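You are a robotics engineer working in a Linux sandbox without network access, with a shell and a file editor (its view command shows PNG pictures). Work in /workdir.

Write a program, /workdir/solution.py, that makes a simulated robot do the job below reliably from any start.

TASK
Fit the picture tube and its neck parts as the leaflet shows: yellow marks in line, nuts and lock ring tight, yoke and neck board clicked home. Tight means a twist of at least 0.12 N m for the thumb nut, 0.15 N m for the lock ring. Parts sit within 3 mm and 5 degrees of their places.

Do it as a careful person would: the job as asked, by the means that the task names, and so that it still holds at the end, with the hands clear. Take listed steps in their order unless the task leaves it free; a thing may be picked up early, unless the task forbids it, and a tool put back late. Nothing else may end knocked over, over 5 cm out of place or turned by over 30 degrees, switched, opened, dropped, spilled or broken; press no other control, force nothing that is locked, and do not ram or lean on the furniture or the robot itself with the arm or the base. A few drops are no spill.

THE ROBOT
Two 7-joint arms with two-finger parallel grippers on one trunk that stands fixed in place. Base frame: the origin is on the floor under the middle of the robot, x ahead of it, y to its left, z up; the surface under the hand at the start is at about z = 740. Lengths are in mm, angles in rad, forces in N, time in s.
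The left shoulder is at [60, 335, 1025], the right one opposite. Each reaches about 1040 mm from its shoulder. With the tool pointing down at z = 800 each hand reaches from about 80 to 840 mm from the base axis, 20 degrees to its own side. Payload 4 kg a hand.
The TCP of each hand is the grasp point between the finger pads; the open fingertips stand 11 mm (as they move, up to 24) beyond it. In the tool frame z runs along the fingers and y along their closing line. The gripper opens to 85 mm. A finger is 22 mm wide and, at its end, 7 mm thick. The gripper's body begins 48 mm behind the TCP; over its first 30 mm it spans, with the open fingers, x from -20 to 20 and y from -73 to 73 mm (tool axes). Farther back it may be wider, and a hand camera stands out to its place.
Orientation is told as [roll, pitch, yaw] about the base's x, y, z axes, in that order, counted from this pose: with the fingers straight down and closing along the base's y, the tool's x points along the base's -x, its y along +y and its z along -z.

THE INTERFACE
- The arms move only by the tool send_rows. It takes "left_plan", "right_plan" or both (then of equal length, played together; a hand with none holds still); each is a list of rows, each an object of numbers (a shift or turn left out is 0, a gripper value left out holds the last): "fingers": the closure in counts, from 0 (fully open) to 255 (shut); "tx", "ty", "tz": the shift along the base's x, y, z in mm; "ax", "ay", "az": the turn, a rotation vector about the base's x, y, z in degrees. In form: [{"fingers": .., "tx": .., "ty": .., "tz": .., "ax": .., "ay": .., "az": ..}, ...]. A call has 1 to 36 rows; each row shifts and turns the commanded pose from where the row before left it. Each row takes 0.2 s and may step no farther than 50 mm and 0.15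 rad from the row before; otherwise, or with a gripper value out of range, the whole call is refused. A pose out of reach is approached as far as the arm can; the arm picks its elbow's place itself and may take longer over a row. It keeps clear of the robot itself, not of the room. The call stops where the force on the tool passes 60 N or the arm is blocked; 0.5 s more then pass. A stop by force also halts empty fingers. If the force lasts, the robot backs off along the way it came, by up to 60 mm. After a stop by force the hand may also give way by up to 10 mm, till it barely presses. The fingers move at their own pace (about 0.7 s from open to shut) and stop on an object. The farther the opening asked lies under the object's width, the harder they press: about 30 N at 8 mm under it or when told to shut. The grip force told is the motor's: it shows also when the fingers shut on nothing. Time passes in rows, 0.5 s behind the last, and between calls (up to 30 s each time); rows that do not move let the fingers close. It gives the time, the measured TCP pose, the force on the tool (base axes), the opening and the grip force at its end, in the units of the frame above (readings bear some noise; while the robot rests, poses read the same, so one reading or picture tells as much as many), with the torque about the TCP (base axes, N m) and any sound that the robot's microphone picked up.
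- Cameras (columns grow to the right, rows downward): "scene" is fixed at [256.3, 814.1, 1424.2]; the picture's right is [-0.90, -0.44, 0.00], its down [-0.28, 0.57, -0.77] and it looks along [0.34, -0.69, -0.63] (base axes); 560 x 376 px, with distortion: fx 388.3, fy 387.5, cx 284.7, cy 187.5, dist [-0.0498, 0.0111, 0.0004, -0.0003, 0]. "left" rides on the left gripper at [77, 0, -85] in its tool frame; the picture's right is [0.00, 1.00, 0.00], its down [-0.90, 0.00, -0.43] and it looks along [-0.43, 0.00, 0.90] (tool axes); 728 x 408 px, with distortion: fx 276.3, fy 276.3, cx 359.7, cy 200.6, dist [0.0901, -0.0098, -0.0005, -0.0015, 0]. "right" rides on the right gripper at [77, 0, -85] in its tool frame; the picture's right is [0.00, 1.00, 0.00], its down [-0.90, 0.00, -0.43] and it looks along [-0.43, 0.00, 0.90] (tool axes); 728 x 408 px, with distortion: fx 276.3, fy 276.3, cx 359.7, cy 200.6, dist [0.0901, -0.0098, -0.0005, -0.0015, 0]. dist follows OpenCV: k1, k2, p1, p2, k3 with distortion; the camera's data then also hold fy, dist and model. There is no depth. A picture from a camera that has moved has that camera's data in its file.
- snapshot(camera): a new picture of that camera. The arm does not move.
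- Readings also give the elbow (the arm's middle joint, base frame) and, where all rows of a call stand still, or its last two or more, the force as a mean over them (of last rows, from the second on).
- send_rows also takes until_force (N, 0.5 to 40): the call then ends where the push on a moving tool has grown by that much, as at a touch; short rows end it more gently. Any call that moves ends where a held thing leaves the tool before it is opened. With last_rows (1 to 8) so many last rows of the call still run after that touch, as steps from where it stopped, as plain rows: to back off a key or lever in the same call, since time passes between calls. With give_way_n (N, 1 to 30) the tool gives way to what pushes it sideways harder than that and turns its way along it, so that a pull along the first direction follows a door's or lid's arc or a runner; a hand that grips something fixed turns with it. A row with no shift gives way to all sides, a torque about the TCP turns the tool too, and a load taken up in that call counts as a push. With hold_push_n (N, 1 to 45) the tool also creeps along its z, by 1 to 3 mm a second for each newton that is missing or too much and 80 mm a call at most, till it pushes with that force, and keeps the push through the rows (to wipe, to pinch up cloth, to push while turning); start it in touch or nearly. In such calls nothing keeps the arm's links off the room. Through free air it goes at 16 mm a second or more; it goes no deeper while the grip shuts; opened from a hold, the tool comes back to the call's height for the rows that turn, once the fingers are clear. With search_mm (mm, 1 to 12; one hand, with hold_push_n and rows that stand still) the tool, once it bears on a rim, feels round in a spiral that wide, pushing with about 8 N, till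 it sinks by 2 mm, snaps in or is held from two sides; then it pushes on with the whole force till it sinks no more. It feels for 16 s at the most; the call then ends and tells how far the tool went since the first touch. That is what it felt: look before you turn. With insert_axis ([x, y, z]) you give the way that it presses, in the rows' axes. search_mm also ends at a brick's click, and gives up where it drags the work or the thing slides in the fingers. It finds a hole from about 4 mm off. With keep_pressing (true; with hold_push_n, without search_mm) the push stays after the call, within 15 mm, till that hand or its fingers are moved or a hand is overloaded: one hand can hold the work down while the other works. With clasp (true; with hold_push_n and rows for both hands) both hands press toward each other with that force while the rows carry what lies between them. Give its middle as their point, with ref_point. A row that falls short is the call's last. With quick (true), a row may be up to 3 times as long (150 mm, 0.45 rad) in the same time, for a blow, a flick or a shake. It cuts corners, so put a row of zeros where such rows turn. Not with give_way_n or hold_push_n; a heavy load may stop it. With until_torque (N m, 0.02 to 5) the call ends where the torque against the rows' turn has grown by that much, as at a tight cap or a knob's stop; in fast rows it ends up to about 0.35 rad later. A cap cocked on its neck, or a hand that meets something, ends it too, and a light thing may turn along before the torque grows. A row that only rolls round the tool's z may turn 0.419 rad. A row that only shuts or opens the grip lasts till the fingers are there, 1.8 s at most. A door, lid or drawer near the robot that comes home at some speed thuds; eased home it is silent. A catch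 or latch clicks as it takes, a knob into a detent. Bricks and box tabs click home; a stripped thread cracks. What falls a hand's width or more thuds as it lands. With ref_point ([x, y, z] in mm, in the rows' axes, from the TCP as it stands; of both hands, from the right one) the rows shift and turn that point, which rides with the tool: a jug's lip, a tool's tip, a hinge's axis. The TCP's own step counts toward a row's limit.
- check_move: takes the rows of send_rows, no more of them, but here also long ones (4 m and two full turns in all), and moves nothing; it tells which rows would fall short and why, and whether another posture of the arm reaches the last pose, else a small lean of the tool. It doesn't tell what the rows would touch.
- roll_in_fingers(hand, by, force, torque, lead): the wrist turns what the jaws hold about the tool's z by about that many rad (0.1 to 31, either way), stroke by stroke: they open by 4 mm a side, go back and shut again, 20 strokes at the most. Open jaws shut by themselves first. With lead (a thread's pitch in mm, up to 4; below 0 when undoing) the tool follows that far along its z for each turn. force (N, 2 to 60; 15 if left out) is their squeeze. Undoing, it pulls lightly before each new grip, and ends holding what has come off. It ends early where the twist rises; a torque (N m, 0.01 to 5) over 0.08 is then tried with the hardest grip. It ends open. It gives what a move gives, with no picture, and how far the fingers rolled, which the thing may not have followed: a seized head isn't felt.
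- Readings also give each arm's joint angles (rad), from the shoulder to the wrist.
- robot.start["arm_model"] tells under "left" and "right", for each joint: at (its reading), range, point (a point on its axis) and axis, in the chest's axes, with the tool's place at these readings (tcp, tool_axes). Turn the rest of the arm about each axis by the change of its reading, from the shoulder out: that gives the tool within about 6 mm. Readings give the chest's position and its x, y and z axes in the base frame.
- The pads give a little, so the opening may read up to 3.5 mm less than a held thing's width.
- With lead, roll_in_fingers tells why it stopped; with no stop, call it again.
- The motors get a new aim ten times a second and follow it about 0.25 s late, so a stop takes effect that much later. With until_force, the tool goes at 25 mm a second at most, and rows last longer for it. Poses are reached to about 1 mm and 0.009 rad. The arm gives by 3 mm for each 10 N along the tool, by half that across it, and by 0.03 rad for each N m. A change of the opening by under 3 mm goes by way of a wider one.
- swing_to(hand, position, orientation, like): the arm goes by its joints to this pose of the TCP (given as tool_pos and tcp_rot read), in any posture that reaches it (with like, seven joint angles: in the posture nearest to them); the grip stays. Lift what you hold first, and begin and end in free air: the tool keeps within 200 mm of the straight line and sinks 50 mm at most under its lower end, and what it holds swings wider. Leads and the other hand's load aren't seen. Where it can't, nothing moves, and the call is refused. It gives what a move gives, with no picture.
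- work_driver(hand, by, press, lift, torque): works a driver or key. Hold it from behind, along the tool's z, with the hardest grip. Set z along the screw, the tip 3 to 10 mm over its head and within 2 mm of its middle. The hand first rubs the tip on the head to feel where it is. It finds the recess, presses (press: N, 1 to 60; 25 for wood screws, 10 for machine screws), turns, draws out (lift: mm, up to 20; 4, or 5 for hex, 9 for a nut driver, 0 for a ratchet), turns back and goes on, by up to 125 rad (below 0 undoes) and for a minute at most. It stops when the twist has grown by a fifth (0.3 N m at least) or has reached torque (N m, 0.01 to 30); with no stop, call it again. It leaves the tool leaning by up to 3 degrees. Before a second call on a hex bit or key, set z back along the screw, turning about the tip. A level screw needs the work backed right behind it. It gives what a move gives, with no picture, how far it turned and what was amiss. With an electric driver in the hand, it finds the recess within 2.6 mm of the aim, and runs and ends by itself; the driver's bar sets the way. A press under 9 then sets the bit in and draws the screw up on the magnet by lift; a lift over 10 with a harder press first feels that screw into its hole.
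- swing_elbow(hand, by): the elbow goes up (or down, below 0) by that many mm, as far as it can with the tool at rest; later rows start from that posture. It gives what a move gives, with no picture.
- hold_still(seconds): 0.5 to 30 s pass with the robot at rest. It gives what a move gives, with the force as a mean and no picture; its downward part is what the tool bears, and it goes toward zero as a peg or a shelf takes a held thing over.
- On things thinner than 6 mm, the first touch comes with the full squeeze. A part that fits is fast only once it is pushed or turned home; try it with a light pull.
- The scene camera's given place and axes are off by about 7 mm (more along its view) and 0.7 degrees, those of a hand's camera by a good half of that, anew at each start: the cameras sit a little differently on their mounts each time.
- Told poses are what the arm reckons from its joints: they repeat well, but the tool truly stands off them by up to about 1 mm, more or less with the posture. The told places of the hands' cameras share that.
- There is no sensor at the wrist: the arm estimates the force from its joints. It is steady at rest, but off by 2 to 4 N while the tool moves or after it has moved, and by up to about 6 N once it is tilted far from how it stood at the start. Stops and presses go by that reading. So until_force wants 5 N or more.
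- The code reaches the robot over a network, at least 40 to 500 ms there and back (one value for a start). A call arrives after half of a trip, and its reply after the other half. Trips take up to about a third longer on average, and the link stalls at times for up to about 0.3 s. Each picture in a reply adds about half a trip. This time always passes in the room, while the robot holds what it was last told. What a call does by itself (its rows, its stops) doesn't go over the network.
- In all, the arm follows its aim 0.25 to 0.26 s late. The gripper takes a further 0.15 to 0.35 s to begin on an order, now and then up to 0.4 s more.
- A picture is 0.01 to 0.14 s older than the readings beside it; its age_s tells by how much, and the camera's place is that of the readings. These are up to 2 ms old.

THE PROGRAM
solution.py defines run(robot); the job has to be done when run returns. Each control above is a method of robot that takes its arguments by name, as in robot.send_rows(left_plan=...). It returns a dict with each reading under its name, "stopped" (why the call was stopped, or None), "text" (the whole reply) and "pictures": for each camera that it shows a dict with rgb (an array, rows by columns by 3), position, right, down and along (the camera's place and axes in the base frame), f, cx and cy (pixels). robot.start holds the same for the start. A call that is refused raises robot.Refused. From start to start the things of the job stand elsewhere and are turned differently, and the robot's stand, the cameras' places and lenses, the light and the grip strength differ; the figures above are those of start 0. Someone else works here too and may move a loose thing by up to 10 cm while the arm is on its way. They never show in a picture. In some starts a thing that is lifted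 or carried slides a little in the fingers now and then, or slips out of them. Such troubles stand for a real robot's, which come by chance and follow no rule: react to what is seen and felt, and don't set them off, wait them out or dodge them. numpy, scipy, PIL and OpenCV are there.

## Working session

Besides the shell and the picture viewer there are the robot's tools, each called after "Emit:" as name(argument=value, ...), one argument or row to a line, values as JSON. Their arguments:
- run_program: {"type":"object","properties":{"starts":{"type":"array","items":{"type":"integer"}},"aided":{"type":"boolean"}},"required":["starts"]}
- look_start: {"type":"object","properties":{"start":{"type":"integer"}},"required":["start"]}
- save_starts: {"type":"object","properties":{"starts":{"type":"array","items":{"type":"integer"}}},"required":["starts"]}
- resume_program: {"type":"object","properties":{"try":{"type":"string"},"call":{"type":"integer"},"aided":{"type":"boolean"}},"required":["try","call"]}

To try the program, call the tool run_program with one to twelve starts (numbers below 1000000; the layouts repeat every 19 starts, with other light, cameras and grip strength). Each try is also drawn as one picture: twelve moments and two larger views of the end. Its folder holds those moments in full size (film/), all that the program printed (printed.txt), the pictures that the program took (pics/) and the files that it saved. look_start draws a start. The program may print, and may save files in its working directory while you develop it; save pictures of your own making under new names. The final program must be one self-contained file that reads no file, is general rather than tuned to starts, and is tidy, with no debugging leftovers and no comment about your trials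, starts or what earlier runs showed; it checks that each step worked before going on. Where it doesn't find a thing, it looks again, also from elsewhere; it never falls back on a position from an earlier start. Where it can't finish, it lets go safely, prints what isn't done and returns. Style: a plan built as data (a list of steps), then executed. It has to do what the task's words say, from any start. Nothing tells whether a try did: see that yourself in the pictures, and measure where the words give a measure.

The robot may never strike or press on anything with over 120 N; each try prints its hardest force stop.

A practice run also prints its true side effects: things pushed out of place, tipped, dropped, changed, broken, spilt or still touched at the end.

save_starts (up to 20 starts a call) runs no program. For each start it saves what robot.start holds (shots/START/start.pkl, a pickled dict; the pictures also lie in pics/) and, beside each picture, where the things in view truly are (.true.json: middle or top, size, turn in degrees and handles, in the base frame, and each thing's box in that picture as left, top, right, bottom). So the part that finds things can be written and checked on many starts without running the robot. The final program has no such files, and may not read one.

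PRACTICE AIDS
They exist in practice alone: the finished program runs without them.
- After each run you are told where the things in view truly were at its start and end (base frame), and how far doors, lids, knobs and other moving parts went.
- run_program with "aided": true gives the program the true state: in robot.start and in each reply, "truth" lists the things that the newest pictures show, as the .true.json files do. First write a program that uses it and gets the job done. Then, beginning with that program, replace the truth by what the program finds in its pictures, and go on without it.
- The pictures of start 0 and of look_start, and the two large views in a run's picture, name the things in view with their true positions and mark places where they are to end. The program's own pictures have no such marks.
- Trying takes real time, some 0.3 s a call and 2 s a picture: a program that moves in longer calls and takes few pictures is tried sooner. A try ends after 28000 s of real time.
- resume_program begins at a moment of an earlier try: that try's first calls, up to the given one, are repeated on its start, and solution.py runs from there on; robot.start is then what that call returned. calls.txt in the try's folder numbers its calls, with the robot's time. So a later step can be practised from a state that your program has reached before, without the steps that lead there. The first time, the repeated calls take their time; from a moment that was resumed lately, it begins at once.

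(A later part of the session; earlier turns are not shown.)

View /workdir/dev/v.png

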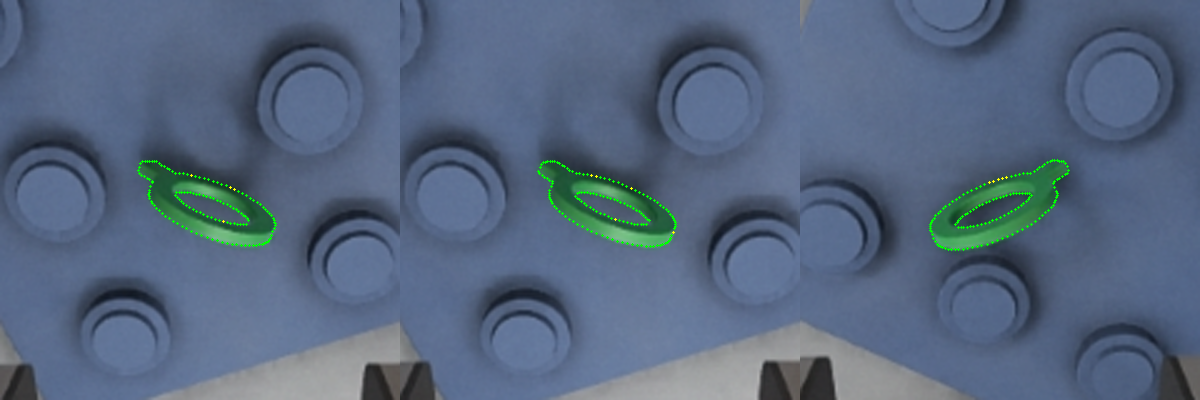

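```bash
cd /workdir; wc -l src/*.py; cat src/f_bench.py
```

```text
  203 src/a_geometry.py
  114 src/b_models.py
  281 src/c_vision.py
  258 src/d_find.py
  174 src/e_hand.py
  382 src/f_bench.py
  459 src/g_job.py
 1871 total


# ------------------------------------------------------------------------------------------------------ bench

# How a kind of part is held: the heights of the fingertips on it, its width there, the opening for coming and going,
# the opening asked for to squeeze it, the turns and leans of the tool on it, the turn that shows its mark, the turns
# that are better avoided, how far out along the part's x it is held, and the tool's offsets from there.
# PINCHES serve only to get a fallen part out of a tight corner.
Grip = namedtuple("Grip", "heights width opening squeeze turns leans showing awkward out offsets",
                  defaults=(None, (), 0, ((0, 0, 0),)))
ANY_TURN = range(0, 360, 15)
OVER_LOWER_TAB = (15, 45, 195, 225)
RING_GRIP = Grip((-0.5, 0.5), 40.8, 56, 32, (-45, -15, 135, 165) + OVER_LOWER_TAB, (0, 8, 15), 180, OVER_LOWER_TAB)
TAB_PINCH = Grip((-0.3, 0.6), 7, 18, 0, (0, 180), (0, 15, 30), 0, out=32)
WALL_PINCH = Grip((0, 0.8), 11, 20, 7, ANY_TURN, (0, 15), offsets=((0, 14.3, 0), (0, -14.3, 0)))
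GRIPS = {
    "front": Grip((9,), 2.5, 16, 0, (0, 180), (0, -15, 15)),
    "tube": Grip((126,), 22.4, 50, 0, ANY_TURN, (0, 8, 16, 24), 90),
    "nut": Grip((9,), 16, 34, 0, ANY_TURN, (0, 12, 24, 35, 55, 125, 140)),
    "yoke": Grip((46, 54), 27.5, 50, 0, ANY_TURN, (0, 8, 16, 24, 45, 57), 90),
    **{colour + " ring": RING_GRIP for colour in RING_COLOURS},
    "lock ring": Grip((3.5, 8), 38.7, 56, 0, ANY_TURN, (0, 8, 15, 45)),
    "neck board": Grip((16, 18.5, 22), 17.7, 34, 0, (90, 270), (0, 8, 15, 24, 45), 90),
}
PINCHES = {
    "nut": [Grip((9,), 15, 23, 0, ANY_TURN, (0, 75, 90, 105, 180), offsets=((0, 0, 3), (6, 0, 3), (-6, 0, 3)))],
    "yoke": [Grip((56,), 27.5, 42, 0, ANY_TURN, (75, 90, 105), offsets=((0, 0, 6),))],
    **{colour + " ring": [TAB_PINCH, WALL_PINCH] for colour in RING_COLOURS},
    "lock ring": [WALL_PINCH._replace(heights=(6,), width=10.5)],
    "neck board": [Grip((12.4,), 50, 62, 0, (0, 90, 180, 270), (75, 90, 105), offsets=((0, 0, 0), (0, 0, -8)))],
}
Move = namedtuple("Move", "hand grasp goal")
GRID = np.dstack(np.meshgrid(np.arange(250, 880, 5.0), np.arange(-500, 500, 5.0), [TABLE]))


def cells(points):
    """The rows and columns of GRID under these points."""
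    return tuple(np.clip(np.rint((points - GRID[0, 0])[:, 1::-1] / 5), 0, np.array(GRID.shape[:2]) - 1).astype(int).T)


def grasp_pose(grip, height, turn, lean, offset=(0, 0, 0)):
    """The tool's pose in the frame of the part that it holds."""
    tips = shift(grip.out, 0, height) @ spin(turn) @ frame(turn=(0, lean, 0)) @ DOWN @ shift(*offset)
    return tips @ shift(z=-finger_tip(grip.width))


@functools.lru_cache(maxsize=None)
def grasps(grip):
    """All the ways to hold a part with a grip, and what speaks against each."""
    leans = {lean * sign for lean in grip.leans for sign in (1, -1)}
    ways = list(itertools.product(grip.heights, grip.turns, leans, grip.offsets))
    costs = [0.3 * (height - grip.heights[0]) + 0.04 * min(abs(lean), 55) + 0.05 * abs(offset[0])
             + (turn in grip.awkward) + (0 if grip.showing is None else (wrap(turn - grip.showing) / 180) ** 2)
             for height, turn, lean, offset in ways]
    return np.array([grasp_pose(grip, *way) for way in ways]), np.array(costs)


class Thing:
    """A part: where it is, the views that tell so, the grasps that have failed on it and the tries to pick it up."""

    def __init__(self, kind, pose, views=()):
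        self.kind, self.grip = kind, GRIPS[kind.name]
        self.pose, self.views, self.shunned, self.tries = pose, list(views), [], 0
        self.fitted = kind.name == "front"

    @property
    def middle(self):
        return place(self.pose, self.kind.model.middle)

    @property
    def corners(self):
        return place(self.pose, self.kind.model.corners)


class Bench:
    """What is known of the bench and the things on it, and how the hands get about among them."""

    def __init__(self, robot):
        self.hands = [Hand(robot, "right"), Hand(robot, "left")]
        self.active, self.things, self.stands, self.overview, self.phantoms = self.hands[0], [], [], [], []
        self.missed, self.reserved = np.array([550.0, 0.0, TABLE]), np.zeros((0, 3))

    def resting(self, *without):
        return [thing for thing in self.things if thing not in (*without, *(hand.held for hand in self.hands))]

    def scene(self, *without):
        """The (model, pose) pairs of all things, at rest or in a hand."""
        for hand in self.hands:
            if hand.held:
                hand.held.pose = hand.pose @ hand.grip
        return [(thing.kind.model, thing.pose) for thing in self.things if thing not in without]

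    def fitted(self, *names):
        return [thing for thing in self.things if thing.fitted and (not names or thing.kind.name in names)]

    @property
    def front(self):
        return self.fitted("front")[0]

    def move_work(self, change):
        for thing in self.fitted():
            thing.pose = change @ thing.pose

    # ------------------------------------------------------------------------------------------- getting about

    def room(self, points, floor, without=()):
        """The least distance from the points to a floor, to the things at rest and to the leaflet behind them all."""
        least, back = points[:, 2].min() - floor, 715
        for model, pose in [(thing.kind.model, thing.pose) for thing in self.resting(*without)] + self.stands:
            near = points[np.linalg.norm(points - place(pose, model.middle), axis=1) < model.radius + 20]
            if len(near):
                least = min(least, model.distance(pose, near, hollow=True).min())
        for thing in self.things:
            if abs(thing.middle[1] - points[:, 1].mean()) < 250:
                back = max(back, thing.corners[:, 0].max() + 30)
        return min(least, (back + 0.45 * (points[:, 2] - TABLE) - points[:, 0]).min())

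    def travel(self, hand, goal, gap=None):
        """Takes a hand to the goal: up no farther than the things on the way demand, across and down."""
        if gap is None and max(apart(hand.pose, goal)) < 4:
            return
        if hand.twisted and not alike(hand.pose, goal, 50, 15):
            self.unwind(hand)
        body = np.r_[hull(round(hand.gap)), hull(round(gap or hand.gap))[::2]]
        if hand.held:
            model = hand.held.kind.model
            body = np.r_[body, place(hand.grip, np.r_[model.corners, model.targets])]
        lowest = max(hand.pose[2, 3], goal[2, 3])
        for height in np.arange(lowest, max(lowest + 1, 1120), 15):
            corners = [hand.within_reach(shift(z=height - pose[2, 3]) @ pose, 0) for pose in (hand.pose, goal)]
            across = [pose for pose in hand.way(corners, 25, 12) if pose[2, 3] > height - 0.01]
            if all(self.room(place(pose, body), TABLE + 25) > 10 for pose in across):
                break
        corners = [corner for corner, end in zip(corners, (hand.pose, goal)) if apart(corner, end)[0] > 1]
        if hand.move(*corners, goal, step=30 if hand.held else 45, gap=gap):
            raise Setback(f"the {hand.side} hand was stopped on its way")
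        if not alike(hand.pose, goal, 5, 5):
            hand.settle(goal, 3)

    @staticmethod
    def unwind(hand):
        """Lifts a hand clear of everything, and swings the arm aside into its plain posture."""
        for roll in (0, 30, 30):
            if hand.pose[2, 3] < 1040:
                hand.move(hand.pose @ spin(-roll * hand.sense * np.sign(hand.joints[6])))
                rises = (min(40, 1080 - hand.pose[2, 3]), 1080 - hand.pose[2, 3])
                hand.move(*[hand.within_reach(shift(z=rise) @ hand.pose, 0) for rise in rises])
        hand.swing(hand.rest)

    def park(self, hand):
        if apart(hand.pose, hand.rest)[0] > 20:
            self.travel(hand, hand.rest)
        if max(abs(hand.joints[[2, 4]])) > 0.8:
            hand.swing(hand.rest)

    def take(self, hand):
        """Makes room for this hand."""
        if self.active is not hand:
            self.park(self.active)
        self.active = hand
        return hand

    # ------------------------------------------------------------------------------------------------- looking

    def survey(self, wanted):
        """Looks the bench over, sets both cameras right on the front, and finds the wanted parts."""
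        for hand in self.hands:
            hand.move(shift(z=1100 - hand.pose[2, 3]) @ hand.pose)
        for hand in self.hands:
            hand.swing(tool_pose((540, 420 * hand.outward, 1080), 90 * hand.outward))
        for hand in self.hands:
            views = []
            for y in (420, 250, 85):
                self.take(hand).move(tool_pose((540, y * hand.outward, 1080), 90 * hand.outward), gap=85)
                views.append(hand.look())
            hand.eye.balance(views)
            self.overview += views
        middle_first = sorted(self.overview, key=lambda view: abs(view.camera[1, 3]))
        if not any(self.spot("front", [view]) for view in middle_first):
            self.seek("front", lowest=1080)
        for hand in reversed(self.hands):
            above, views = np.r_[self.front.middle[:2], 1000], []
            for heading, gap in ((120, 30), (0, 55), (-120, 85)):
                pose = hand.within_reach(hand.facing(above, 180 - heading * hand.outward), 35)
                self.take(hand).move(pose, gap=gap)
                views.append(hand.look())
            self.front.pose = calibrate(hand.eye, views + [view for view in self.overview if view.eye is hand.eye][2:3],
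                                        self.front.pose)
            self.overview += views
        for name in sorted(set(wanted), key=lambda name: -KINDS[name].model.radius):
            self.spot(name, self.overview, wanted.count(name))
        self.stands = [(STAND, shift(*thing.pose[:3, 3])) for thing in self.things if thing.grip is RING_GRIP]

    def add(self, kind, found, views):
        middle = place(found.pose, kind.model.middle)
        self.things.append(Thing(kind, found.pose, showing(views, middle, self.scene())))
        return self.things[-1]

    def spot(self, name, views, wanted=1):
        """Adds the parts of a kind that the views show and that weren't known yet."""
        kind = KINDS[name]
        return [self.add(kind, found, views) for found in search(kind, views, self.scene(), wanted)[:wanted]]

    def discover(self, name, views, area, lost):
        """Where the views may show a part: standing as usual, lying anyhow where nothing lay at first, or caught."""
        found = search(KINDS[name], views, self.scene(), area=area)
        if lost is not None:
            found += caught(FALLEN[name], lost, views, self.scene())
        if not any(one.score > SURE + 0.08 for one in found):
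            found += search(FALLEN[name], views, self.scene(), area=area, earlier=self.overview)
        return found

    def seek(self, name, lost=None, lowest=1020):
        """Looks for a part from many places, beginning where a part was last missed; lost is its pose as it slipped."""
        places = [self.missed[:2]] * 2 + sorted(itertools.product((420, 640), range(-450, 451, 180)),
                                                key=lambda at: np.linalg.norm(at - self.missed[:2])) * 2
        kind, views, best = FALLEN[name], [], (0,)
        for index, at in enumerate(places):
            hand = max(self.hands, key=lambda hand: at[1] * hand.outward + 250 * (hand is self.active))
            heading = (90, 270)[(index + index // 14) % 2]
            self.travel(self.take(hand), hand.within_reach(hand.facing(np.r_[at, lowest], heading), 45), gap=85)
            views = [hand.look()] + views[:2]
            for found in self.discover(name, views, around(at, 220), lost if index == 1 else None) if index else []:
                doubts = sum(apart(found.pose, pose)[0] < 15 for pose in self.phantoms)
                best = max(best, (found.score - 0.1 * doubts, found, views), key=lambda entry: entry[0])
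            if best[0] > max(SURE + 0.02 - 0.025 * index, LIKELY):
                return self.add(kind, *best[1:])
        raise Setback(f"no {name} was found")

    def loose(self, name):
        """A loose part of a kind: of those that have given least trouble, the one nearest to the front."""
        known = [thing for thing in self.things if thing.kind.name == name and not thing.fitted]
        known.sort(key=lambda thing: (thing.tries, np.linalg.norm(thing.middle - self.front.middle)))
        return known[0] if known else self.seek(name)

    def forget(self, thing):
        self.missed = thing.middle
        self.things.remove(thing)

    def doubt(self, thing):
        """Forgets a part that may never have been there; it counts for less when it seems to be seen there again."""
        self.phantoms.append(thing.pose)
        self.forget(thing)

    def sight(self, thing, hand):
        """Takes a close look at a loose part and brings its pose up to date; tells whether it was seen."""
        kind, view, others = thing.kind, hand.look(), self.scene(thing)
        steps = np.array(list(itertools.product(*[(-4, -2, 0, 2, 4)] * 2, *[[0]] * 4)))
        if Pattern(kind, thing.pose, [view], others).best(steps)[0] > 0.7:
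            near = [old for old in thing.views if old not in self.overview and old.eye is hand.eye]
            thing.views = [view] + (near[:1] or thing.views[:2])
            slack = (4, 4, 3, kind.lean / 2, kind.lean / 2, 6)
            found = max(refine(kind, thing.pose, thing.views, others, slack),
                        match(kind, thing.middle, thing.views, others), key=lambda found: found.score)
            if found.score > LIKELY + 0.05 and credible(kind.model, found.pose, thing.views, others):
                thing.pose = at_rest(kind, found, thing.views, others)
                return True
        found = search(kind, [view], others, area=around(thing.middle, 140))
        found = [one for one in found if one.score > LIKELY + 0.05]
        if found:
            thing.pose, thing.views = found[0].pose, [view]
        return bool(found)

    def viewpoint(self, hand, thing, tool):
        """A pose from which the camera sees a part well, and from another side than the hand will grip it from."""
        above = np.r_[thing.middle[:2], thing.corners[:, 2].max() + (60 if thing.kind.name == "tube" else 100)]
        poses = np.array([hand.within_reach(hand.facing(above, heading), 40) for heading in range(40, 321, 20)])
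        cost = hand.strain(poses) + abs(angle_between(poses[:, :3, 0], tool[:3, 0]) - 50) / 100
        if thing.kind.name in ("tube", "yoke"):
            cost += (angle_between(poses[:, :3, 0], -thing.pose[:3, 1]) / 50) ** 2
        pose = poses[cost.argmin()]
        while self.room(place(pose, hull(thing.grip.opening)), TABLE) < 15 and pose[2, 3] < 1080:
            pose = hand.within_reach(shift(z=20) @ pose, 40)
        return pose

    def check_work(self, view, guides):
        """Brings the pose of the front, with all that is fitted to it, up to date from the guides in a view."""
        self.move_work(shift(*self.front.pose[:2, 3], TABLE) @ spin(yaw_of(self.front.pose)) @ inverse(self.front.pose))
        for parts in (self.fitted(*guides), [self.front]):
            def seen_from(start, *reaches):
                return fit([(part.kind.model, part.pose) for part in parts], start, [view], (5, 5, 0.5, 0.25, 0.25, 3),
                           self.scene(*parts), reaches, shift(*parts[0].middle))

            seen = seen_from(np.eye(4), 4, 3, 2, 2)
            for offset in ((0, 0), (8, 0), (-8, 0), (0, 8), (0, -8)) if seen.edges < 0.9 else ():
                wide = seen_from(shift(*offset), 10, 8, 6, 4, 3, 2, 2)
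                seen = wide if wide.edges > seen.edges + 0.1 and wide.count > 0.8 * seen.count else seen
            if seen.edges > 0.45 and seen.edges * seen.count > 22:
                self.move_work(seen.pose)
                return
        raise Astray("the front isn't where it was")

    def find_work(self, hand):
        """Looks from above for the front, which has been shifted with all that is fitted to it."""
        front, views = self.front, []
        for heading in (90, 180, 270):
            self.travel(hand, hand.within_reach(hand.facing(np.r_[front.middle[:2], 1090], heading), 35))
            views.append(hand.look())
        for reach, turn in ((120, 24), (50, 16), (20, 8), (8, 3)):
            across = np.linspace(-reach, reach, 21)
            steps = np.array(list(itertools.product(across, across, [0], [0], [0], np.linspace(-turn, turn, 7))))
            _, pose = Pattern(front.kind, front.pose, views, self.scene(front)).best(steps)
            self.move_work(pose @ inverse(front.pose))
        self.move_work(refine(front.kind, front.pose, views, self.scene(front), (5, 5, 0.1, 0.01, 0.01, 3)).pose
                       @ inverse(front.pose))

    def check_held(self, hand, view):
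        """Brings the pose of the part in the fingers up to date, where the view shows it well enough."""
        thing = hand.held
        others, kind = self.scene(thing), thing.kind
        pivot = shift(*place(hand.pose, (0, 0, 20)))
        across = hand.pose[:3, 1]
        sideways = unit(np.cross(across, thing.pose[:3, 2]))
        pivot[:3, :3] = np.c_[sideways, across, np.cross(sideways, across)]
        turning = 3 if kind.marked else 0.01
        found = refine_turned(kind, thing.pose, [view], others, (2, 0.4, 0.7, 0.5, 1.5, turning), pivot=pivot)
        if found.score < SURE:
            pose, spread = thing.pose, np.array([4, 0.2, 5, 0.3, 8, 2 * turning])
            for share in (1, 0.5):
                pose = Pattern(kind, pose, [view], others, pivot).climb(share * spread)
            slid = refine(kind, pose, [view], others, (3, 0.4, 3, 0.5, 4, turning), pivot=pivot)
            found = slid if slid.score > found.score + 0.05 and slid.edges > found.edges + 0.15 else found
        if found.score > 0.45:
            hand.grip = inverse(hand.pose) @ found.pose

    def bare(self, views, without=()):
        """For each place of GRID: how far it is from anything but bare bench and the things left out."""
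        votes = 0
        for view in views:
            pixels = view.project(GRID)
            votes = votes + view.shows(pixels) * (view.like("bench", pixels) - 0.4)
        free = cv2.medianBlur((votes > 0.3).astype(np.uint8), 3) > 0
        beyond = abs(place(inverse(self.front.pose), GRID) - FRONT.middle) - np.ptp(FRONT.corners, axis=0) / 2
        free[beyond[..., :2].max(axis=2) < 20] = self.front in without
        for thing in self.resting(*self.fitted()):
            radius = thing.kind.model.radius + 12 * (thing in without)
            free[np.linalg.norm((GRID - thing.middle)[..., :2], axis=2) < radius] = thing in without
        free[cells(self.reserved)] = False
        return 5 * cv2.distanceTransform(free.astype(np.uint8), cv2.DIST_L2, 5)

    # ------------------------------------------------------------------------------------------------ planning

    def plan(self, thing, goals, hover):
        """The easiest way to grip a part and bring it to one of the goals, from hover above that; or None."""
        if not goals:
            return None
        holder = [hand for hand in self.hands if hand.held is thing]
        holds, against = (inverse(holder[0].grip)[None], np.zeros(1)) if holder else grasps(thing.grip)
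        starts, ends = thing.pose @ holds, np.array(goals)[:, None] @ holds
        against = against + np.maximum(np.maximum(tilt_of(starts @ DOWN), tilt_of(ends @ DOWN)) - 55, 0) / 10
        failed = sum(alike(starts, pose @ half, 25, 28) for grip, pose in thing.shunned if grip is thing.grip
                     for half in yaws(180))
        options = []
        for hand in holder or self.hands:
            first, last = (np.maximum(hand.strain(poses), hand.strain(shift(z=lift) @ poses))
                           for poses, lift in ((starts, 35), (ends, hover)))
            first = (first + failed) * (not holder)
            cost = (against + first ** 2 + last ** 2 + abs(hand.heading(starts) - hand.heading(ends)) / 500
                    + 0.3 * (hand is not self.active) + 0.002 * np.arange(len(goals))[:, None])
            options += [(cost[goal, hold], goal, hold, hand) for goal, hold in np.argwhere((first < 1) & (last < 1))]
        body = hull(thing.grip.opening)
        tips = hull(round(thing.grip.width))
        tips = tips[tips[:, 2] > 15]
        floor = TABLE + np.clip(foot_height(thing.kind.model, thing.pose), 0, 9)

        @functools.lru_cache(maxsize=None)
        def room(pose, floor):
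            pose = np.reshape(pose, (4, 4))
            spare = place(pose, tips)[:, 2].min() - floor
            return self.room(place(shift(z=1.5) @ pose, body), floor - 10) if spare > -0.9 else spare

        choices = []
        for cost, goal, hold, hand in sorted(options, key=lambda option: option[0]):
            least = 10 if holder else room(tuple(starts[hold].round(2).flat), floor)
            if least > 1.5:
                arriving = room(tuple(ends[goal, hold].round(2).flat), TABLE)
                if arriving > 1.5:
                    choices.append((cost + 0.1 * max(0, 7 - least) + 0.05 * max(0, 7 - arriving),
                                    Move(hand, holds[hold], goals[goal])))
            if len(choices) == 30:
                break
        return min(choices, key=lambda choice: choice[0])[1] if choices else None
```

```bash
cd /workdir; cat src/g_job.py
```

```text
# -------------------------------------------------------------------------------------------------------- job

# Where a part belongs: the fitted part that carries it and its pose on that part when home; the fitted parts by which
# the camera finds the place; the heights above home at which the hand stops to look; how far above home the part comes
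# to rest (the rest of the way is thread); whether it clicks; whether it can still be turned there.
Seat = namedtuple("Seat", "carrier home guides stops rest clicks swivels", defaults=(0, False, False))
# A thread's pitch, the opening between strokes, the twist that ends a stroke, and the short stroke that tries the part.
Thread = namedtuple("Thread", "pitch opening torque trial")


class Job(Bench):
    """The steps of the assembly."""

    def __init__(self, robot):
        super().__init__(robot)
        self.seated = {}

    def home(self, seat):
        return self.fitted(seat.carrier)[0].pose @ seat.home

    # ---------------------------------------------------------------------------------------- picking and putting

    def rests(self, thing, stances):
        """Poses in these stances on bare bench, where both hands reach the part, the best first."""
        free = self.bare(self.overview)
        radius = np.linalg.norm(thing.kind.model.corners[:, :2], axis=1).max()
        far = np.max([np.linalg.norm((GRID - hand.shoulder)[..., :2], axis=2) for hand in self.hands], axis=0)
        cost = np.maximum(far, 560) - 4 * np.minimum(free, radius + 45) + 1e4 * (free < radius + 8)
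        poses = []
        while len(poses) < 4 * len(stances) and cost.min() < 5e3:
            spot = GRID[np.unravel_index(cost.argmin(), cost.shape)]
            cost[np.linalg.norm(GRID - spot, axis=2) < 50] = 1e4
            poses += [standing(thing.kind, stance, spot) for stance in stances]
        return poses

    def plan_rest(self, thing):
        """The move that sets a part on the bench: upright, else on its side, else tilted as it is; or None."""
        tilt, rolls = (50, yaws(90)) if thing.kind.name == "neck board" else (90, yaws(30))
        on_side = [turn @ frame(turn=(0, tilt, 0)) @ roll for turn in yaws(30) for roll in rolls]
        as_it_is = [turn @ frame(turn=turn_of(thing.pose)) for turn in yaws(30)]
        moves = (self.plan(thing, self.rests(thing, stances), 30) for stances in (yaws(30), on_side, as_it_is))
        return next(filter(None, moves), None)

    def choose(self, thing, seat):
        """The move that brings a part to its seat or, failing that, to a better place; and whether it is the former."""
        name, free = thing.kind.name, thing in self.resting()
        if free:
            thing.grip = GRIPS[name]
        if seat and thing.grip is GRIPS[name]:
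            goal = shift(z=seat.rest) @ self.home(seat)
            move = self.plan(thing, [goal] if thing.kind.marked else [goal @ turn for turn in yaws(15)], seat.stops[0])
            if move:
                return move, True
        move = self.plan_rest(thing)
        for pinch in PINCHES.get(name, ()):
            if free and not move:
                thing.grip = pinch
                move = self.plan_rest(thing)
        return move, False

    def pick(self, thing, seat=None):
        """Looks at a part from a distance and from just above, grips it and lifts it; tells what choose() does.

        If only the nearer look fails, the farther one is taken again, and then counts alone.
        """
        hand, doubted, thing.tries = None, False, thing.tries + 1
        for _ in range(8):
            move, direct = self.choose(thing, seat)
            if hand and not move:
                self.doubt(thing)
                raise Setback(f"no hand can get at the {thing.kind.name}")
            best = move.hand if move else max(self.hands, key=lambda hand: thing.middle[1] * hand.outward)
            before, tool = thing.pose, thing.pose @ move.grasp if move else best.pose
            if best is not hand:
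                hand = self.take(best)
                self.travel(hand, self.viewpoint(hand, thing, tool), gap=max(thing.grip.opening, 60))
                if not self.sight(thing, hand):
                    self.doubt(thing)
                    raise Setback(f"the {thing.kind.name} isn't where it was")
                continue
            away = unit(UP - tool[:3, 1] * tool[2, 1])
            away *= thing.corners[:, 2].max() - place(tool, hull(thing.grip.opening))[:, 2].min() + 12
            self.travel(hand, hand.within_reach(shift(*away) @ tool, 0), gap=thing.grip.opening)
            if not self.sight(thing, hand) and not doubted:
                hand, doubted = None, True
                continue
            distance, angle = apart(before, thing.pose)
            if distance < 6 and angle < 8 and len(thing.views) > 1:
                self.grasp(hand, thing, thing.pose @ move.grasp, away)
                thing.tries = 0
                return move, direct
        raise Setback(f"the {thing.kind.name} can't be made out well enough")

    def grasp(self, hand, thing, tool, away):
        hand.settle(hand.within_reach(shift(*away) @ tool, 0), 0.8)
        touched = hand.move(tool, step=5, until_force=8)
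        short = hand.pose[2, 3] - tool[2, 3]
        if touched or short > 2:
            hand.move(shift(z=1.5) @ hand.pose)
            if short > min(5, 0.7 * np.ptp(thing.kind.model.corners[:, 2])):
                thing.shunned.append((thing.grip, tool))
                hand.move(shift(*away) @ tool)
                raise Setback(f"the fingers met something beside the {thing.kind.name}")
        else:
            hand.settle(tool, 1)
        hand.fingers(thing.grip.squeeze)
        if abs(hand.gap - thing.grip.width) > 3:
            thing.shunned.append((thing.grip, tool))
            hand.fingers(thing.grip.opening)
            hand.move(shift(*away) @ tool)
            raise Setback(f"the fingers didn't close on the {thing.kind.name}")
        aside = place(inverse(hand.pose) @ tool, (0, 0, finger_tip(thing.grip.width)))[1]
        hand.held, hand.grip = thing, shift(y=-aside) @ inverse(hand.pose) @ thing.pose
        hand.move(shift(z=25) @ hand.pose, step=8)

    def release(self, hand, rise):
        thing, hand.held = hand.held, None
        thing.pose, thing.views = hand.pose @ hand.grip, []
        hand.fingers(thing.grip.opening)
        hand.move(hand.within_reach(shift(z=rise) @ hand.pose, 0), step=25)

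    def set_down(self, hand, move=None):
        """Sets the held part on a free place of the bench or, if the arm can reach none, just where it is."""
        thing, model = hand.held, hand.held.kind.model
        if not move:
            self.scene()
            move = self.plan_rest(thing)
        if move:
            self.travel(hand, shift(z=25) @ move.goal @ inverse(hand.grip))
        hand.move(shift(z=-4 - foot_height(model, hand.pose @ hand.grip)) @ hand.pose, step=3, until_force=6)
        self.release(hand, np.ptp(model.corners[:, 2]) - thing.grip.heights[0] + 15)
        thing.pose = shift(z=max(0, -foot_height(model, thing.pose))) @ thing.pose

    def put(self, hand, seat, goal):
        """Brings the held part over its seat, looks, and lowers it till it rests there or clicks."""
        thing = hand.held
        within = inverse(self.front.pose) @ goal

        def tool(height):
            return self.front.pose @ shift(z=height) @ within @ inverse(hand.grip)

        self.travel(hand, tool(seat.stops[0]))
        for height in seat.stops:
            if height != seat.stops[0]:
                hand.settle(tool(seat.stops[0]), 1.5)
                if hand.move(tool(height), step=5, until_force=7):
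                    hand.move(tool(seat.stops[0]), step=15)
                    raise Setback(f"the {thing.kind.name} met something on its way down")
            view = hand.look()
            self.check_held(hand, view)
            self.check_work(view, seat.guides)
        hand.settle(tool(seat.stops[-1]))
        if not self.insert(hand, tool(0)[2, 3], seat):
            rise = tool(seat.stops[0])[2, 3] - hand.pose[2, 3]
            held_back = hand.move(shift(z=rise) @ hand.pose, step=4, until_force=12)
            if not held_back:
                raise Setback(f"the {thing.kind.name} didn't go home")
        self.release(hand, seat.stops[0])
        thing.pose, thing.fitted = self.front.pose @ within, True

    def check_seated(self, hand, thing, seat):
        """Makes sure that a part sits in its place, from other sides if in doubt; tells how far it is turned."""
        slack = (1, 1, 1, 1, 1, 3 if thing.kind.marked else 0.01)
        for look in range(3):
            if look:
                self.travel(hand, self.viewpoint(hand, thing, hand.pose))
            view = hand.look()
            self.check_work(view, seat.guides)
            found = refine_turned(thing.kind, thing.pose, [view], self.scene(thing), slack, pivot=thing.pose)
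            turned = yaw_of(inverse(thing.pose) @ found.pose) * seat.swivels
            distance, angle = apart(thing.pose @ spin(turned), found.pose)
            if found.score > 0.45 and distance < 3 and angle < 5:
                return turned
        self.forget(thing)
        raise Setback(f"the {thing.kind.name} doesn't sit in its place")

    def straighten(self, hand, thing, seat, turned):
        """Grips a part on its seat as it was held before, and turns it back."""
        tool = thing.pose @ spin(turned) @ inverse(hand.grip)
        self.travel(hand, shift(z=12) @ tool, gap=thing.grip.opening)
        hand.settle(shift(z=12) @ tool)
        if not hand.move(shift(z=1 + tilt_of(tool @ DOWN) / 10) @ tool, step=4, until_force=7):
            hand.fingers(thing.grip.squeeze)
            hand.move(thing.pose @ spin(-turned) @ inverse(thing.pose) @ hand.pose, turn=3)
            hand.fingers(thing.grip.opening)
        hand.move(hand.within_reach(shift(z=seat.stops[0]) @ hand.pose, 0), step=25)

    @staticmethod
    def insert(hand, level, seat):
        """Lowers the tool to a level, feeling for the hole if the part bears on a rim; tells if it got there."""
        def press(force):
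            hand.move(shift(z=level - 3 - force / 3 - hand.pose[2, 3]) @ hand.pose, step=4, until_force=force)
            return hand.pose[2, 3] - level

        hand.clicked, enough = False, 5 if seat.swivels else 2.5
        short = press(6)
        if short > enough and not hand.clicked:
            hand.send([{}] * 3, hold_push_n=8, search_mm=3, insert_axis=[0, 0, -1])
            short = press(6)
        for force in (12, 20):
            if seat.clicks and not hand.clicked and short < 6:
                short = press(force)
        return short < enough and hand.clicked >= seat.clicks

    def fit_part(self, step):
        """Fetches a loose part and puts it on its seat, setting it down and gripping it anew where need be."""
        for tries in range(5):
            hand, thing = self.active, self.seated.get(step.label)
            if thing in self.things:
                turned = self.check_seated(hand, thing, step.seat)
                if abs(turned) < 2.2 + 0.5 * tries:
                    return
                self.straighten(hand, thing, step.seat, turned)
                continue
            thing = hand.held or self.loose(step.part)
            move, direct = self.choose(thing, step.seat) if hand.held else self.pick(thing, step.seat)
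            if direct:
                self.put(move.hand, step.seat, move.goal)
                self.seated[step.label] = thing
            else:
                self.set_down(self.active, move)
        raise Setback(f"the {step.part} can't be brought to its seat")

    # ----------------------------------------------------------------------------------------------- threading

    def sweep(self, hand, point, opening):
        """The widest range of headings through which the upright hand can turn at a point."""
        headings = np.arange(30, 331, 5)
        poses = np.array([hand.facing(point, heading) for heading in headings])
        easy = np.maximum(hand.strain(poses), hand.strain(shift(z=25) @ poses)) <= 1
        clear = [ok and self.room(place(shift(z=2) @ pose, hull(opening)), TABLE) > 1.5
                 for ok, pose in zip(easy, poses)]
        runs = [[heading for heading, _ in run]
                for ok, run in itertools.groupby(zip(headings, clear), lambda pair: pair[1]) if ok]
        widest = max(runs, key=len, default=[0])
        return widest[0], widest[-1]

    def tighten(self, step):
        """Screws a seated part down, stroke by stroke, till it holds against the twist."""
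        if self.seated[step.label] not in self.things:
            self.fit_part(step)
        thing, seat, thread = self.seated[step.label], step.seat, step.thread
        reach = thing.grip.heights[0] + finger_tip(thing.grip.width)
        sweeps = {hand: self.sweep(hand, place(thing.pose, (0, 0, reach)), thread.opening) for hand in self.hands}
        hand = max(self.hands, key=lambda hand: np.ptp(sweeps[hand]) + 40 * (hand is self.active))
        low, high = sweeps[hand]
        if high - low < 40:
            raise Setback(f"no hand can turn the {step.label}")

        def above():
            return hand.facing(place(thing.pose, (0, 0, reach + 22)), high)

        self.travel(self.take(hand), above(), gap=thing.grip.opening)
        self.check_seated(hand, thing, seat)
        self.travel(hand, above())
        hand.settle(above())
        if hand.move(shift(z=-22) @ hand.pose, step=5, until_force=8):
            hand.move(shift(z=22) @ hand.pose)
            raise Setback(f"the fingers can't get round the {step.label}")
        try:
            self.screw(hand, thing, seat, thread, high - low)
        finally:
            hand.fingers(thing.grip.opening)
            hand.move(hand.within_reach(shift(z=25) @ hand.pose, 0), step=15)
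        self.check_seated(hand, thing, seat)

    def screw(self, hand, thing, seat, thread, sweep):
        """Turns a part down in long strokes, and tries it in short ones until it has resisted again and again.

        It resists when it stands still and its corners force the shut fingers apart, or when its twist stops the hand.
        The arm's sense of twist is rough, so a stop counts less, and each free stroke takes one back.
        """
        def turning(angle, pace, lead=0.0):
            rows = int(np.ceil(abs(angle) / pace))
            return [{"az": angle / rows, "tz": lead * angle / rows / 360} for _ in range(rows)]

        def to_go():
            return (thing.pose[2, 3] - self.home(seat)[2, 3]) / thread.pitch * 360

        high, narrowest, stops, slips = hand.heading(hand.pose), np.inf, 0, 0
        while to_go() > -720 and stops + 1.5 * slips < (3 if to_go() < 130 else 5):
            trying = stops or slips or to_go() < -30
            angle = thread.trial if trying else min(sweep, to_go() + 45)
            pace = 4 if trying else 10 if to_go() < angle + 100 else 22
            back = high - hand.heading(hand.pose)
            if back + angle < sweep + 3:
                hand.fingers(thread.opening)
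            else:
                hand.send([{"fingers": counts(thread.opening)}] + turning(back, 24))
                narrowest = np.inf
            start, lead = hand.heading(hand.pose), thread.pitch * (to_go() > 0)
            stopped = hand.send([{"fingers": counts(thing.grip.squeeze)}] + turning(-angle, pace, lead),
                                until_torque=thread.torque)
            if abs(hand.gap - thing.grip.width) > 3:
                raise Setback(f"the {thing.kind.name} isn't in the fingers")
            thing.pose = shift(z=(hand.heading(hand.pose) - start) / 360 * thread.pitch) @ thing.pose
            stops = stops + 1 if stopped else max(stops - 1, 0)
            if trying and not stopped and hand.gap > narrowest + 0.62:
                slips, narrowest = slips + 1, hand.gap
            narrowest = min(narrowest, hand.gap)
        if to_go() > 720:
            raise Setback(f"the {thing.kind.name} binds before it is down")
        tight = to_go() > -720
        thing.pose[2, 3] = self.home(seat)[2, 3]
        if not tight:
            raise Setback(f"the {thing.kind.name} turns without getting tight")

    def draw_near(self, step):
        """Slides the front nearer if no upright hand reaches one of the threads; parts in its way go aside."""
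        threads = place(self.front.pose, [(*stud, 90) for stud in STUDS] + [(0, 0, 200)])

        def reached(by):
            spans = [np.linalg.norm(threads + by + WRIST * UP - hand.shoulder, axis=1) for hand in self.hands]
            return np.min(spans, axis=0).max() < REACH - 4

        def track(by):
            edges = place(self.front.pose, FRONT.points[::7])
            return np.concatenate([edges + share * by for share in np.arange(1, 7) / 6])

        def in_the_way(by):
            return [thing for thing in movable
                    if np.linalg.norm((track(by) - thing.middle)[:, :2], axis=1).min() < thing.kind.model.radius + 8]

        if self.active.held:
            self.set_down(self.active)
        if reached(0):
            return
        hand, views, self.reserved = self.active, [], np.zeros((0, 3))
        for heading in (80, 180, 280):
            over = np.r_[self.front.middle[:2] - (120, 0), 1070]
            self.travel(hand, hand.within_reach(hand.facing(over, heading), 35), gap=85)
            views.append(hand.look())
        movable = [thing for thing in self.resting(*self.fitted()) if foot_height(thing.kind.model, thing.pose) < 4]
        free = self.bare(views, [self.front] + movable)
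        shifts = [np.array([x, y, 0.0]) for x in range(-160, 1, 5) for y in range(-120, 121, 10)]
        shifts = [by for by in shifts if reached(by - 8 * unit(by)) and free[cells(track(by))].min() > 3]
        if not shifts:
            raise Setback("there is no room to bring the front within reach")
        by = min(shifts, key=lambda by: np.linalg.norm(by) + 200 * len(in_the_way(by))
                 - 20 * min(free[cells(track(by))].min(), 15))
        self.reserved = track(by)
        for thing in in_the_way(by):
            move, _ = self.pick(thing)
            self.set_down(move.hand, move)
        self.slide(by)

    def slide(self, by):
        """Slides the front over the bench, held by its wall."""
        front, grip = self.front, self.front.grip
        walls = [shift(x, y) @ spin(turn) for x in range(-50, 131, 20) for y, turn in ((80.6, 0), (-80.6, 180))]
        walls += [shift(x, y) @ spin(turn) for x, turn in ((-98.75, 90), (148.45, 270)) for y in range(-40, 41, 20)]
        options = []
        for hand, wall, outward, turn, lean in itertools.product(self.hands, walls, (0, 14), grip.turns, grip.leans):
            hold = wall @ frame((0, 0, grip.heights[0]), (-outward, 0, 0)) @ grasp_pose(grip, 0, turn, lean)
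            tool = front.pose @ hold
            strain = hand.strain(np.array([shift(z=30) @ tool, shift(*by) @ tool])).max()
            lever = abs(np.cross(place(front.pose, wall[:3, 3] - (8, 0, 0)) - front.pose[:3, 3], unit(by))[2])
            options.append((strain + lever / 20 + (abs(lean) + outward) / 30 + 1e3 * (strain > 1), hand, hold))
        for cost, hand, hold in sorted(options, key=lambda option: option[0]):
            body = place(front.pose @ hold, hull(grip.opening))
            if cost < 1e3 and min(self.room(body, TABLE), self.room(body + by, TABLE, self.fitted())) > 3:
                break
        else:
            raise Setback("no hand can get at the front")
        self.travel(self.take(hand), shift(z=30) @ front.pose @ hold, gap=grip.opening)
        self.check_work(hand.look(), ["front"])
        hand.settle(shift(z=30) @ front.pose @ hold, 1)
        goal = shift(*by) @ front.pose
        if not hand.move(front.pose @ hold, step=5, until_force=8):
            hand.fingers(0)
            start = hand.pose
            hand.move(shift(*by) @ start, step=4, until_force=30)
            self.move_work(shift(*(hand.pose - start)[:2, 3]))
            hand.fingers(grip.opening)
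        hand.move(hand.within_reach(shift(z=30) @ hand.pose, 0))
        self.find_work(hand)
        if apart(goal, front.pose)[0] > 6:
            raise Setback("the front didn't slide as far as it should")

    # ------------------------------------------------------------------------------------------------- the run

    def recover(self, trouble, attempt):
        """Puts things in order after a setback, so that the step can be tried again."""
        hand = self.active
        if hand.held and (isinstance(trouble, Slip) or hand.gap < hand.held.grip.width - 4):
            lost, hand.held = hand.held, None
            lost.pose = hand.pose @ hand.grip
            self.forget(lost)
            self.seek(lost.kind.name, lost.pose).tries = -1
            return
        if isinstance(trouble, Stuck):
            self.unwind(hand)
        if hand.held and attempt % 2:
            self.set_down(hand)
        if isinstance(trouble, Astray) or attempt % 3 == 2:
            self.find_work(hand)

    def perform(self, step, attempts=10):
        trouble = None
        for attempt in range(attempts):
            try:
                if trouble:
                    self.recover(trouble, attempt - 1)
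                step.action(self, step)
                return True
            except Setback as setback:
                trouble = setback
                print(f"{step.label}: {setback}")
        return False

    def finish(self):
        """Lets go of whatever is held and takes the hands away."""
        with contextlib.suppress(Setback):
            if self.active.held:
                self.set_down(self.active)
        with contextlib.suppress(Setback):
            self.park(self.active)


Step = namedtuple("Step", "label action part seat thread", defaults=(None, None, None))
NECK_TOP, SLEEVE_TOP = 184.4, 153.6
NUT_SEATS = [Seat("front", shift(x, y, 28), ["front"], (28, 13), rest=5) for x, y in STUDS]
LOCK_SEAT = Seat("tube", shift(z=140.1), ["tube", "yoke"], (NECK_TOP - 131, SLEEVE_TOP - 137), rest=3)
NUT_THREAD, LOCK_THREAD = Thread(0.8, 25, 0.25, 11), Thread(1.0, 48, 0.25, 8)


def ring_step(index, colour):
    height = 116.1 + 4 * index
    seat = Seat("tube", shift(z=height) @ spin(20 + 60 * index), ["tube", "yoke"],
                (NECK_TOP + 12 - height, SLEEVE_TOP + 6 - height), swivels=True)
    return Step(f"{colour} ring {index % 2 + 1}", Job.fit_part, colour + " ring", seat)


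PLAN = [
    Step("tube", Job.fit_part, "tube", Seat("front", shift(z=6), ["front"], (45, 20))),
    *[Step(f"nut {index}", Job.fit_part, "nut", seat) for index, seat in enumerate(NUT_SEATS, 1)],
    Step("front within reach", Job.draw_near),
    *[Step(f"nut {index}", Job.tighten, "nut", seat, NUT_THREAD) for index, seat in enumerate(NUT_SEATS, 1)],
    Step("yoke", Job.fit_part, "yoke", Seat("tube", shift(z=80), ["tube"], (125, 111), clicks=True)),
    *[ring_step(index, colour) for index, colour in enumerate(sorted(RING_COLOURS * 2, key=RING_COLOURS.index))],
    Step("lock ring", Job.fit_part, "lock ring", LOCK_SEAT),
    Step("lock ring", Job.tighten, "lock ring", LOCK_SEAT, LOCK_THREAD),
    Step("neck board", Job.fit_part, "neck board", Seat("tube", shift(z=176), ["tube", "yoke"], (30, 15), clicks=True)),
]


def run(robot):
    job = Job(robot)
    left = list(PLAN)
    try:
        job.survey([step.part for step in PLAN if step.action is Job.fit_part])
        while left and job.perform(left[0]):
            left.pop(0)
    except (Setback, robot.Refused) as trouble:
        print(trouble)
    job.finish()
    print("Not done: " + ", ".join(f"{step.label} ({step.action.__name__})" for step in left) if left else "Done.")
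```

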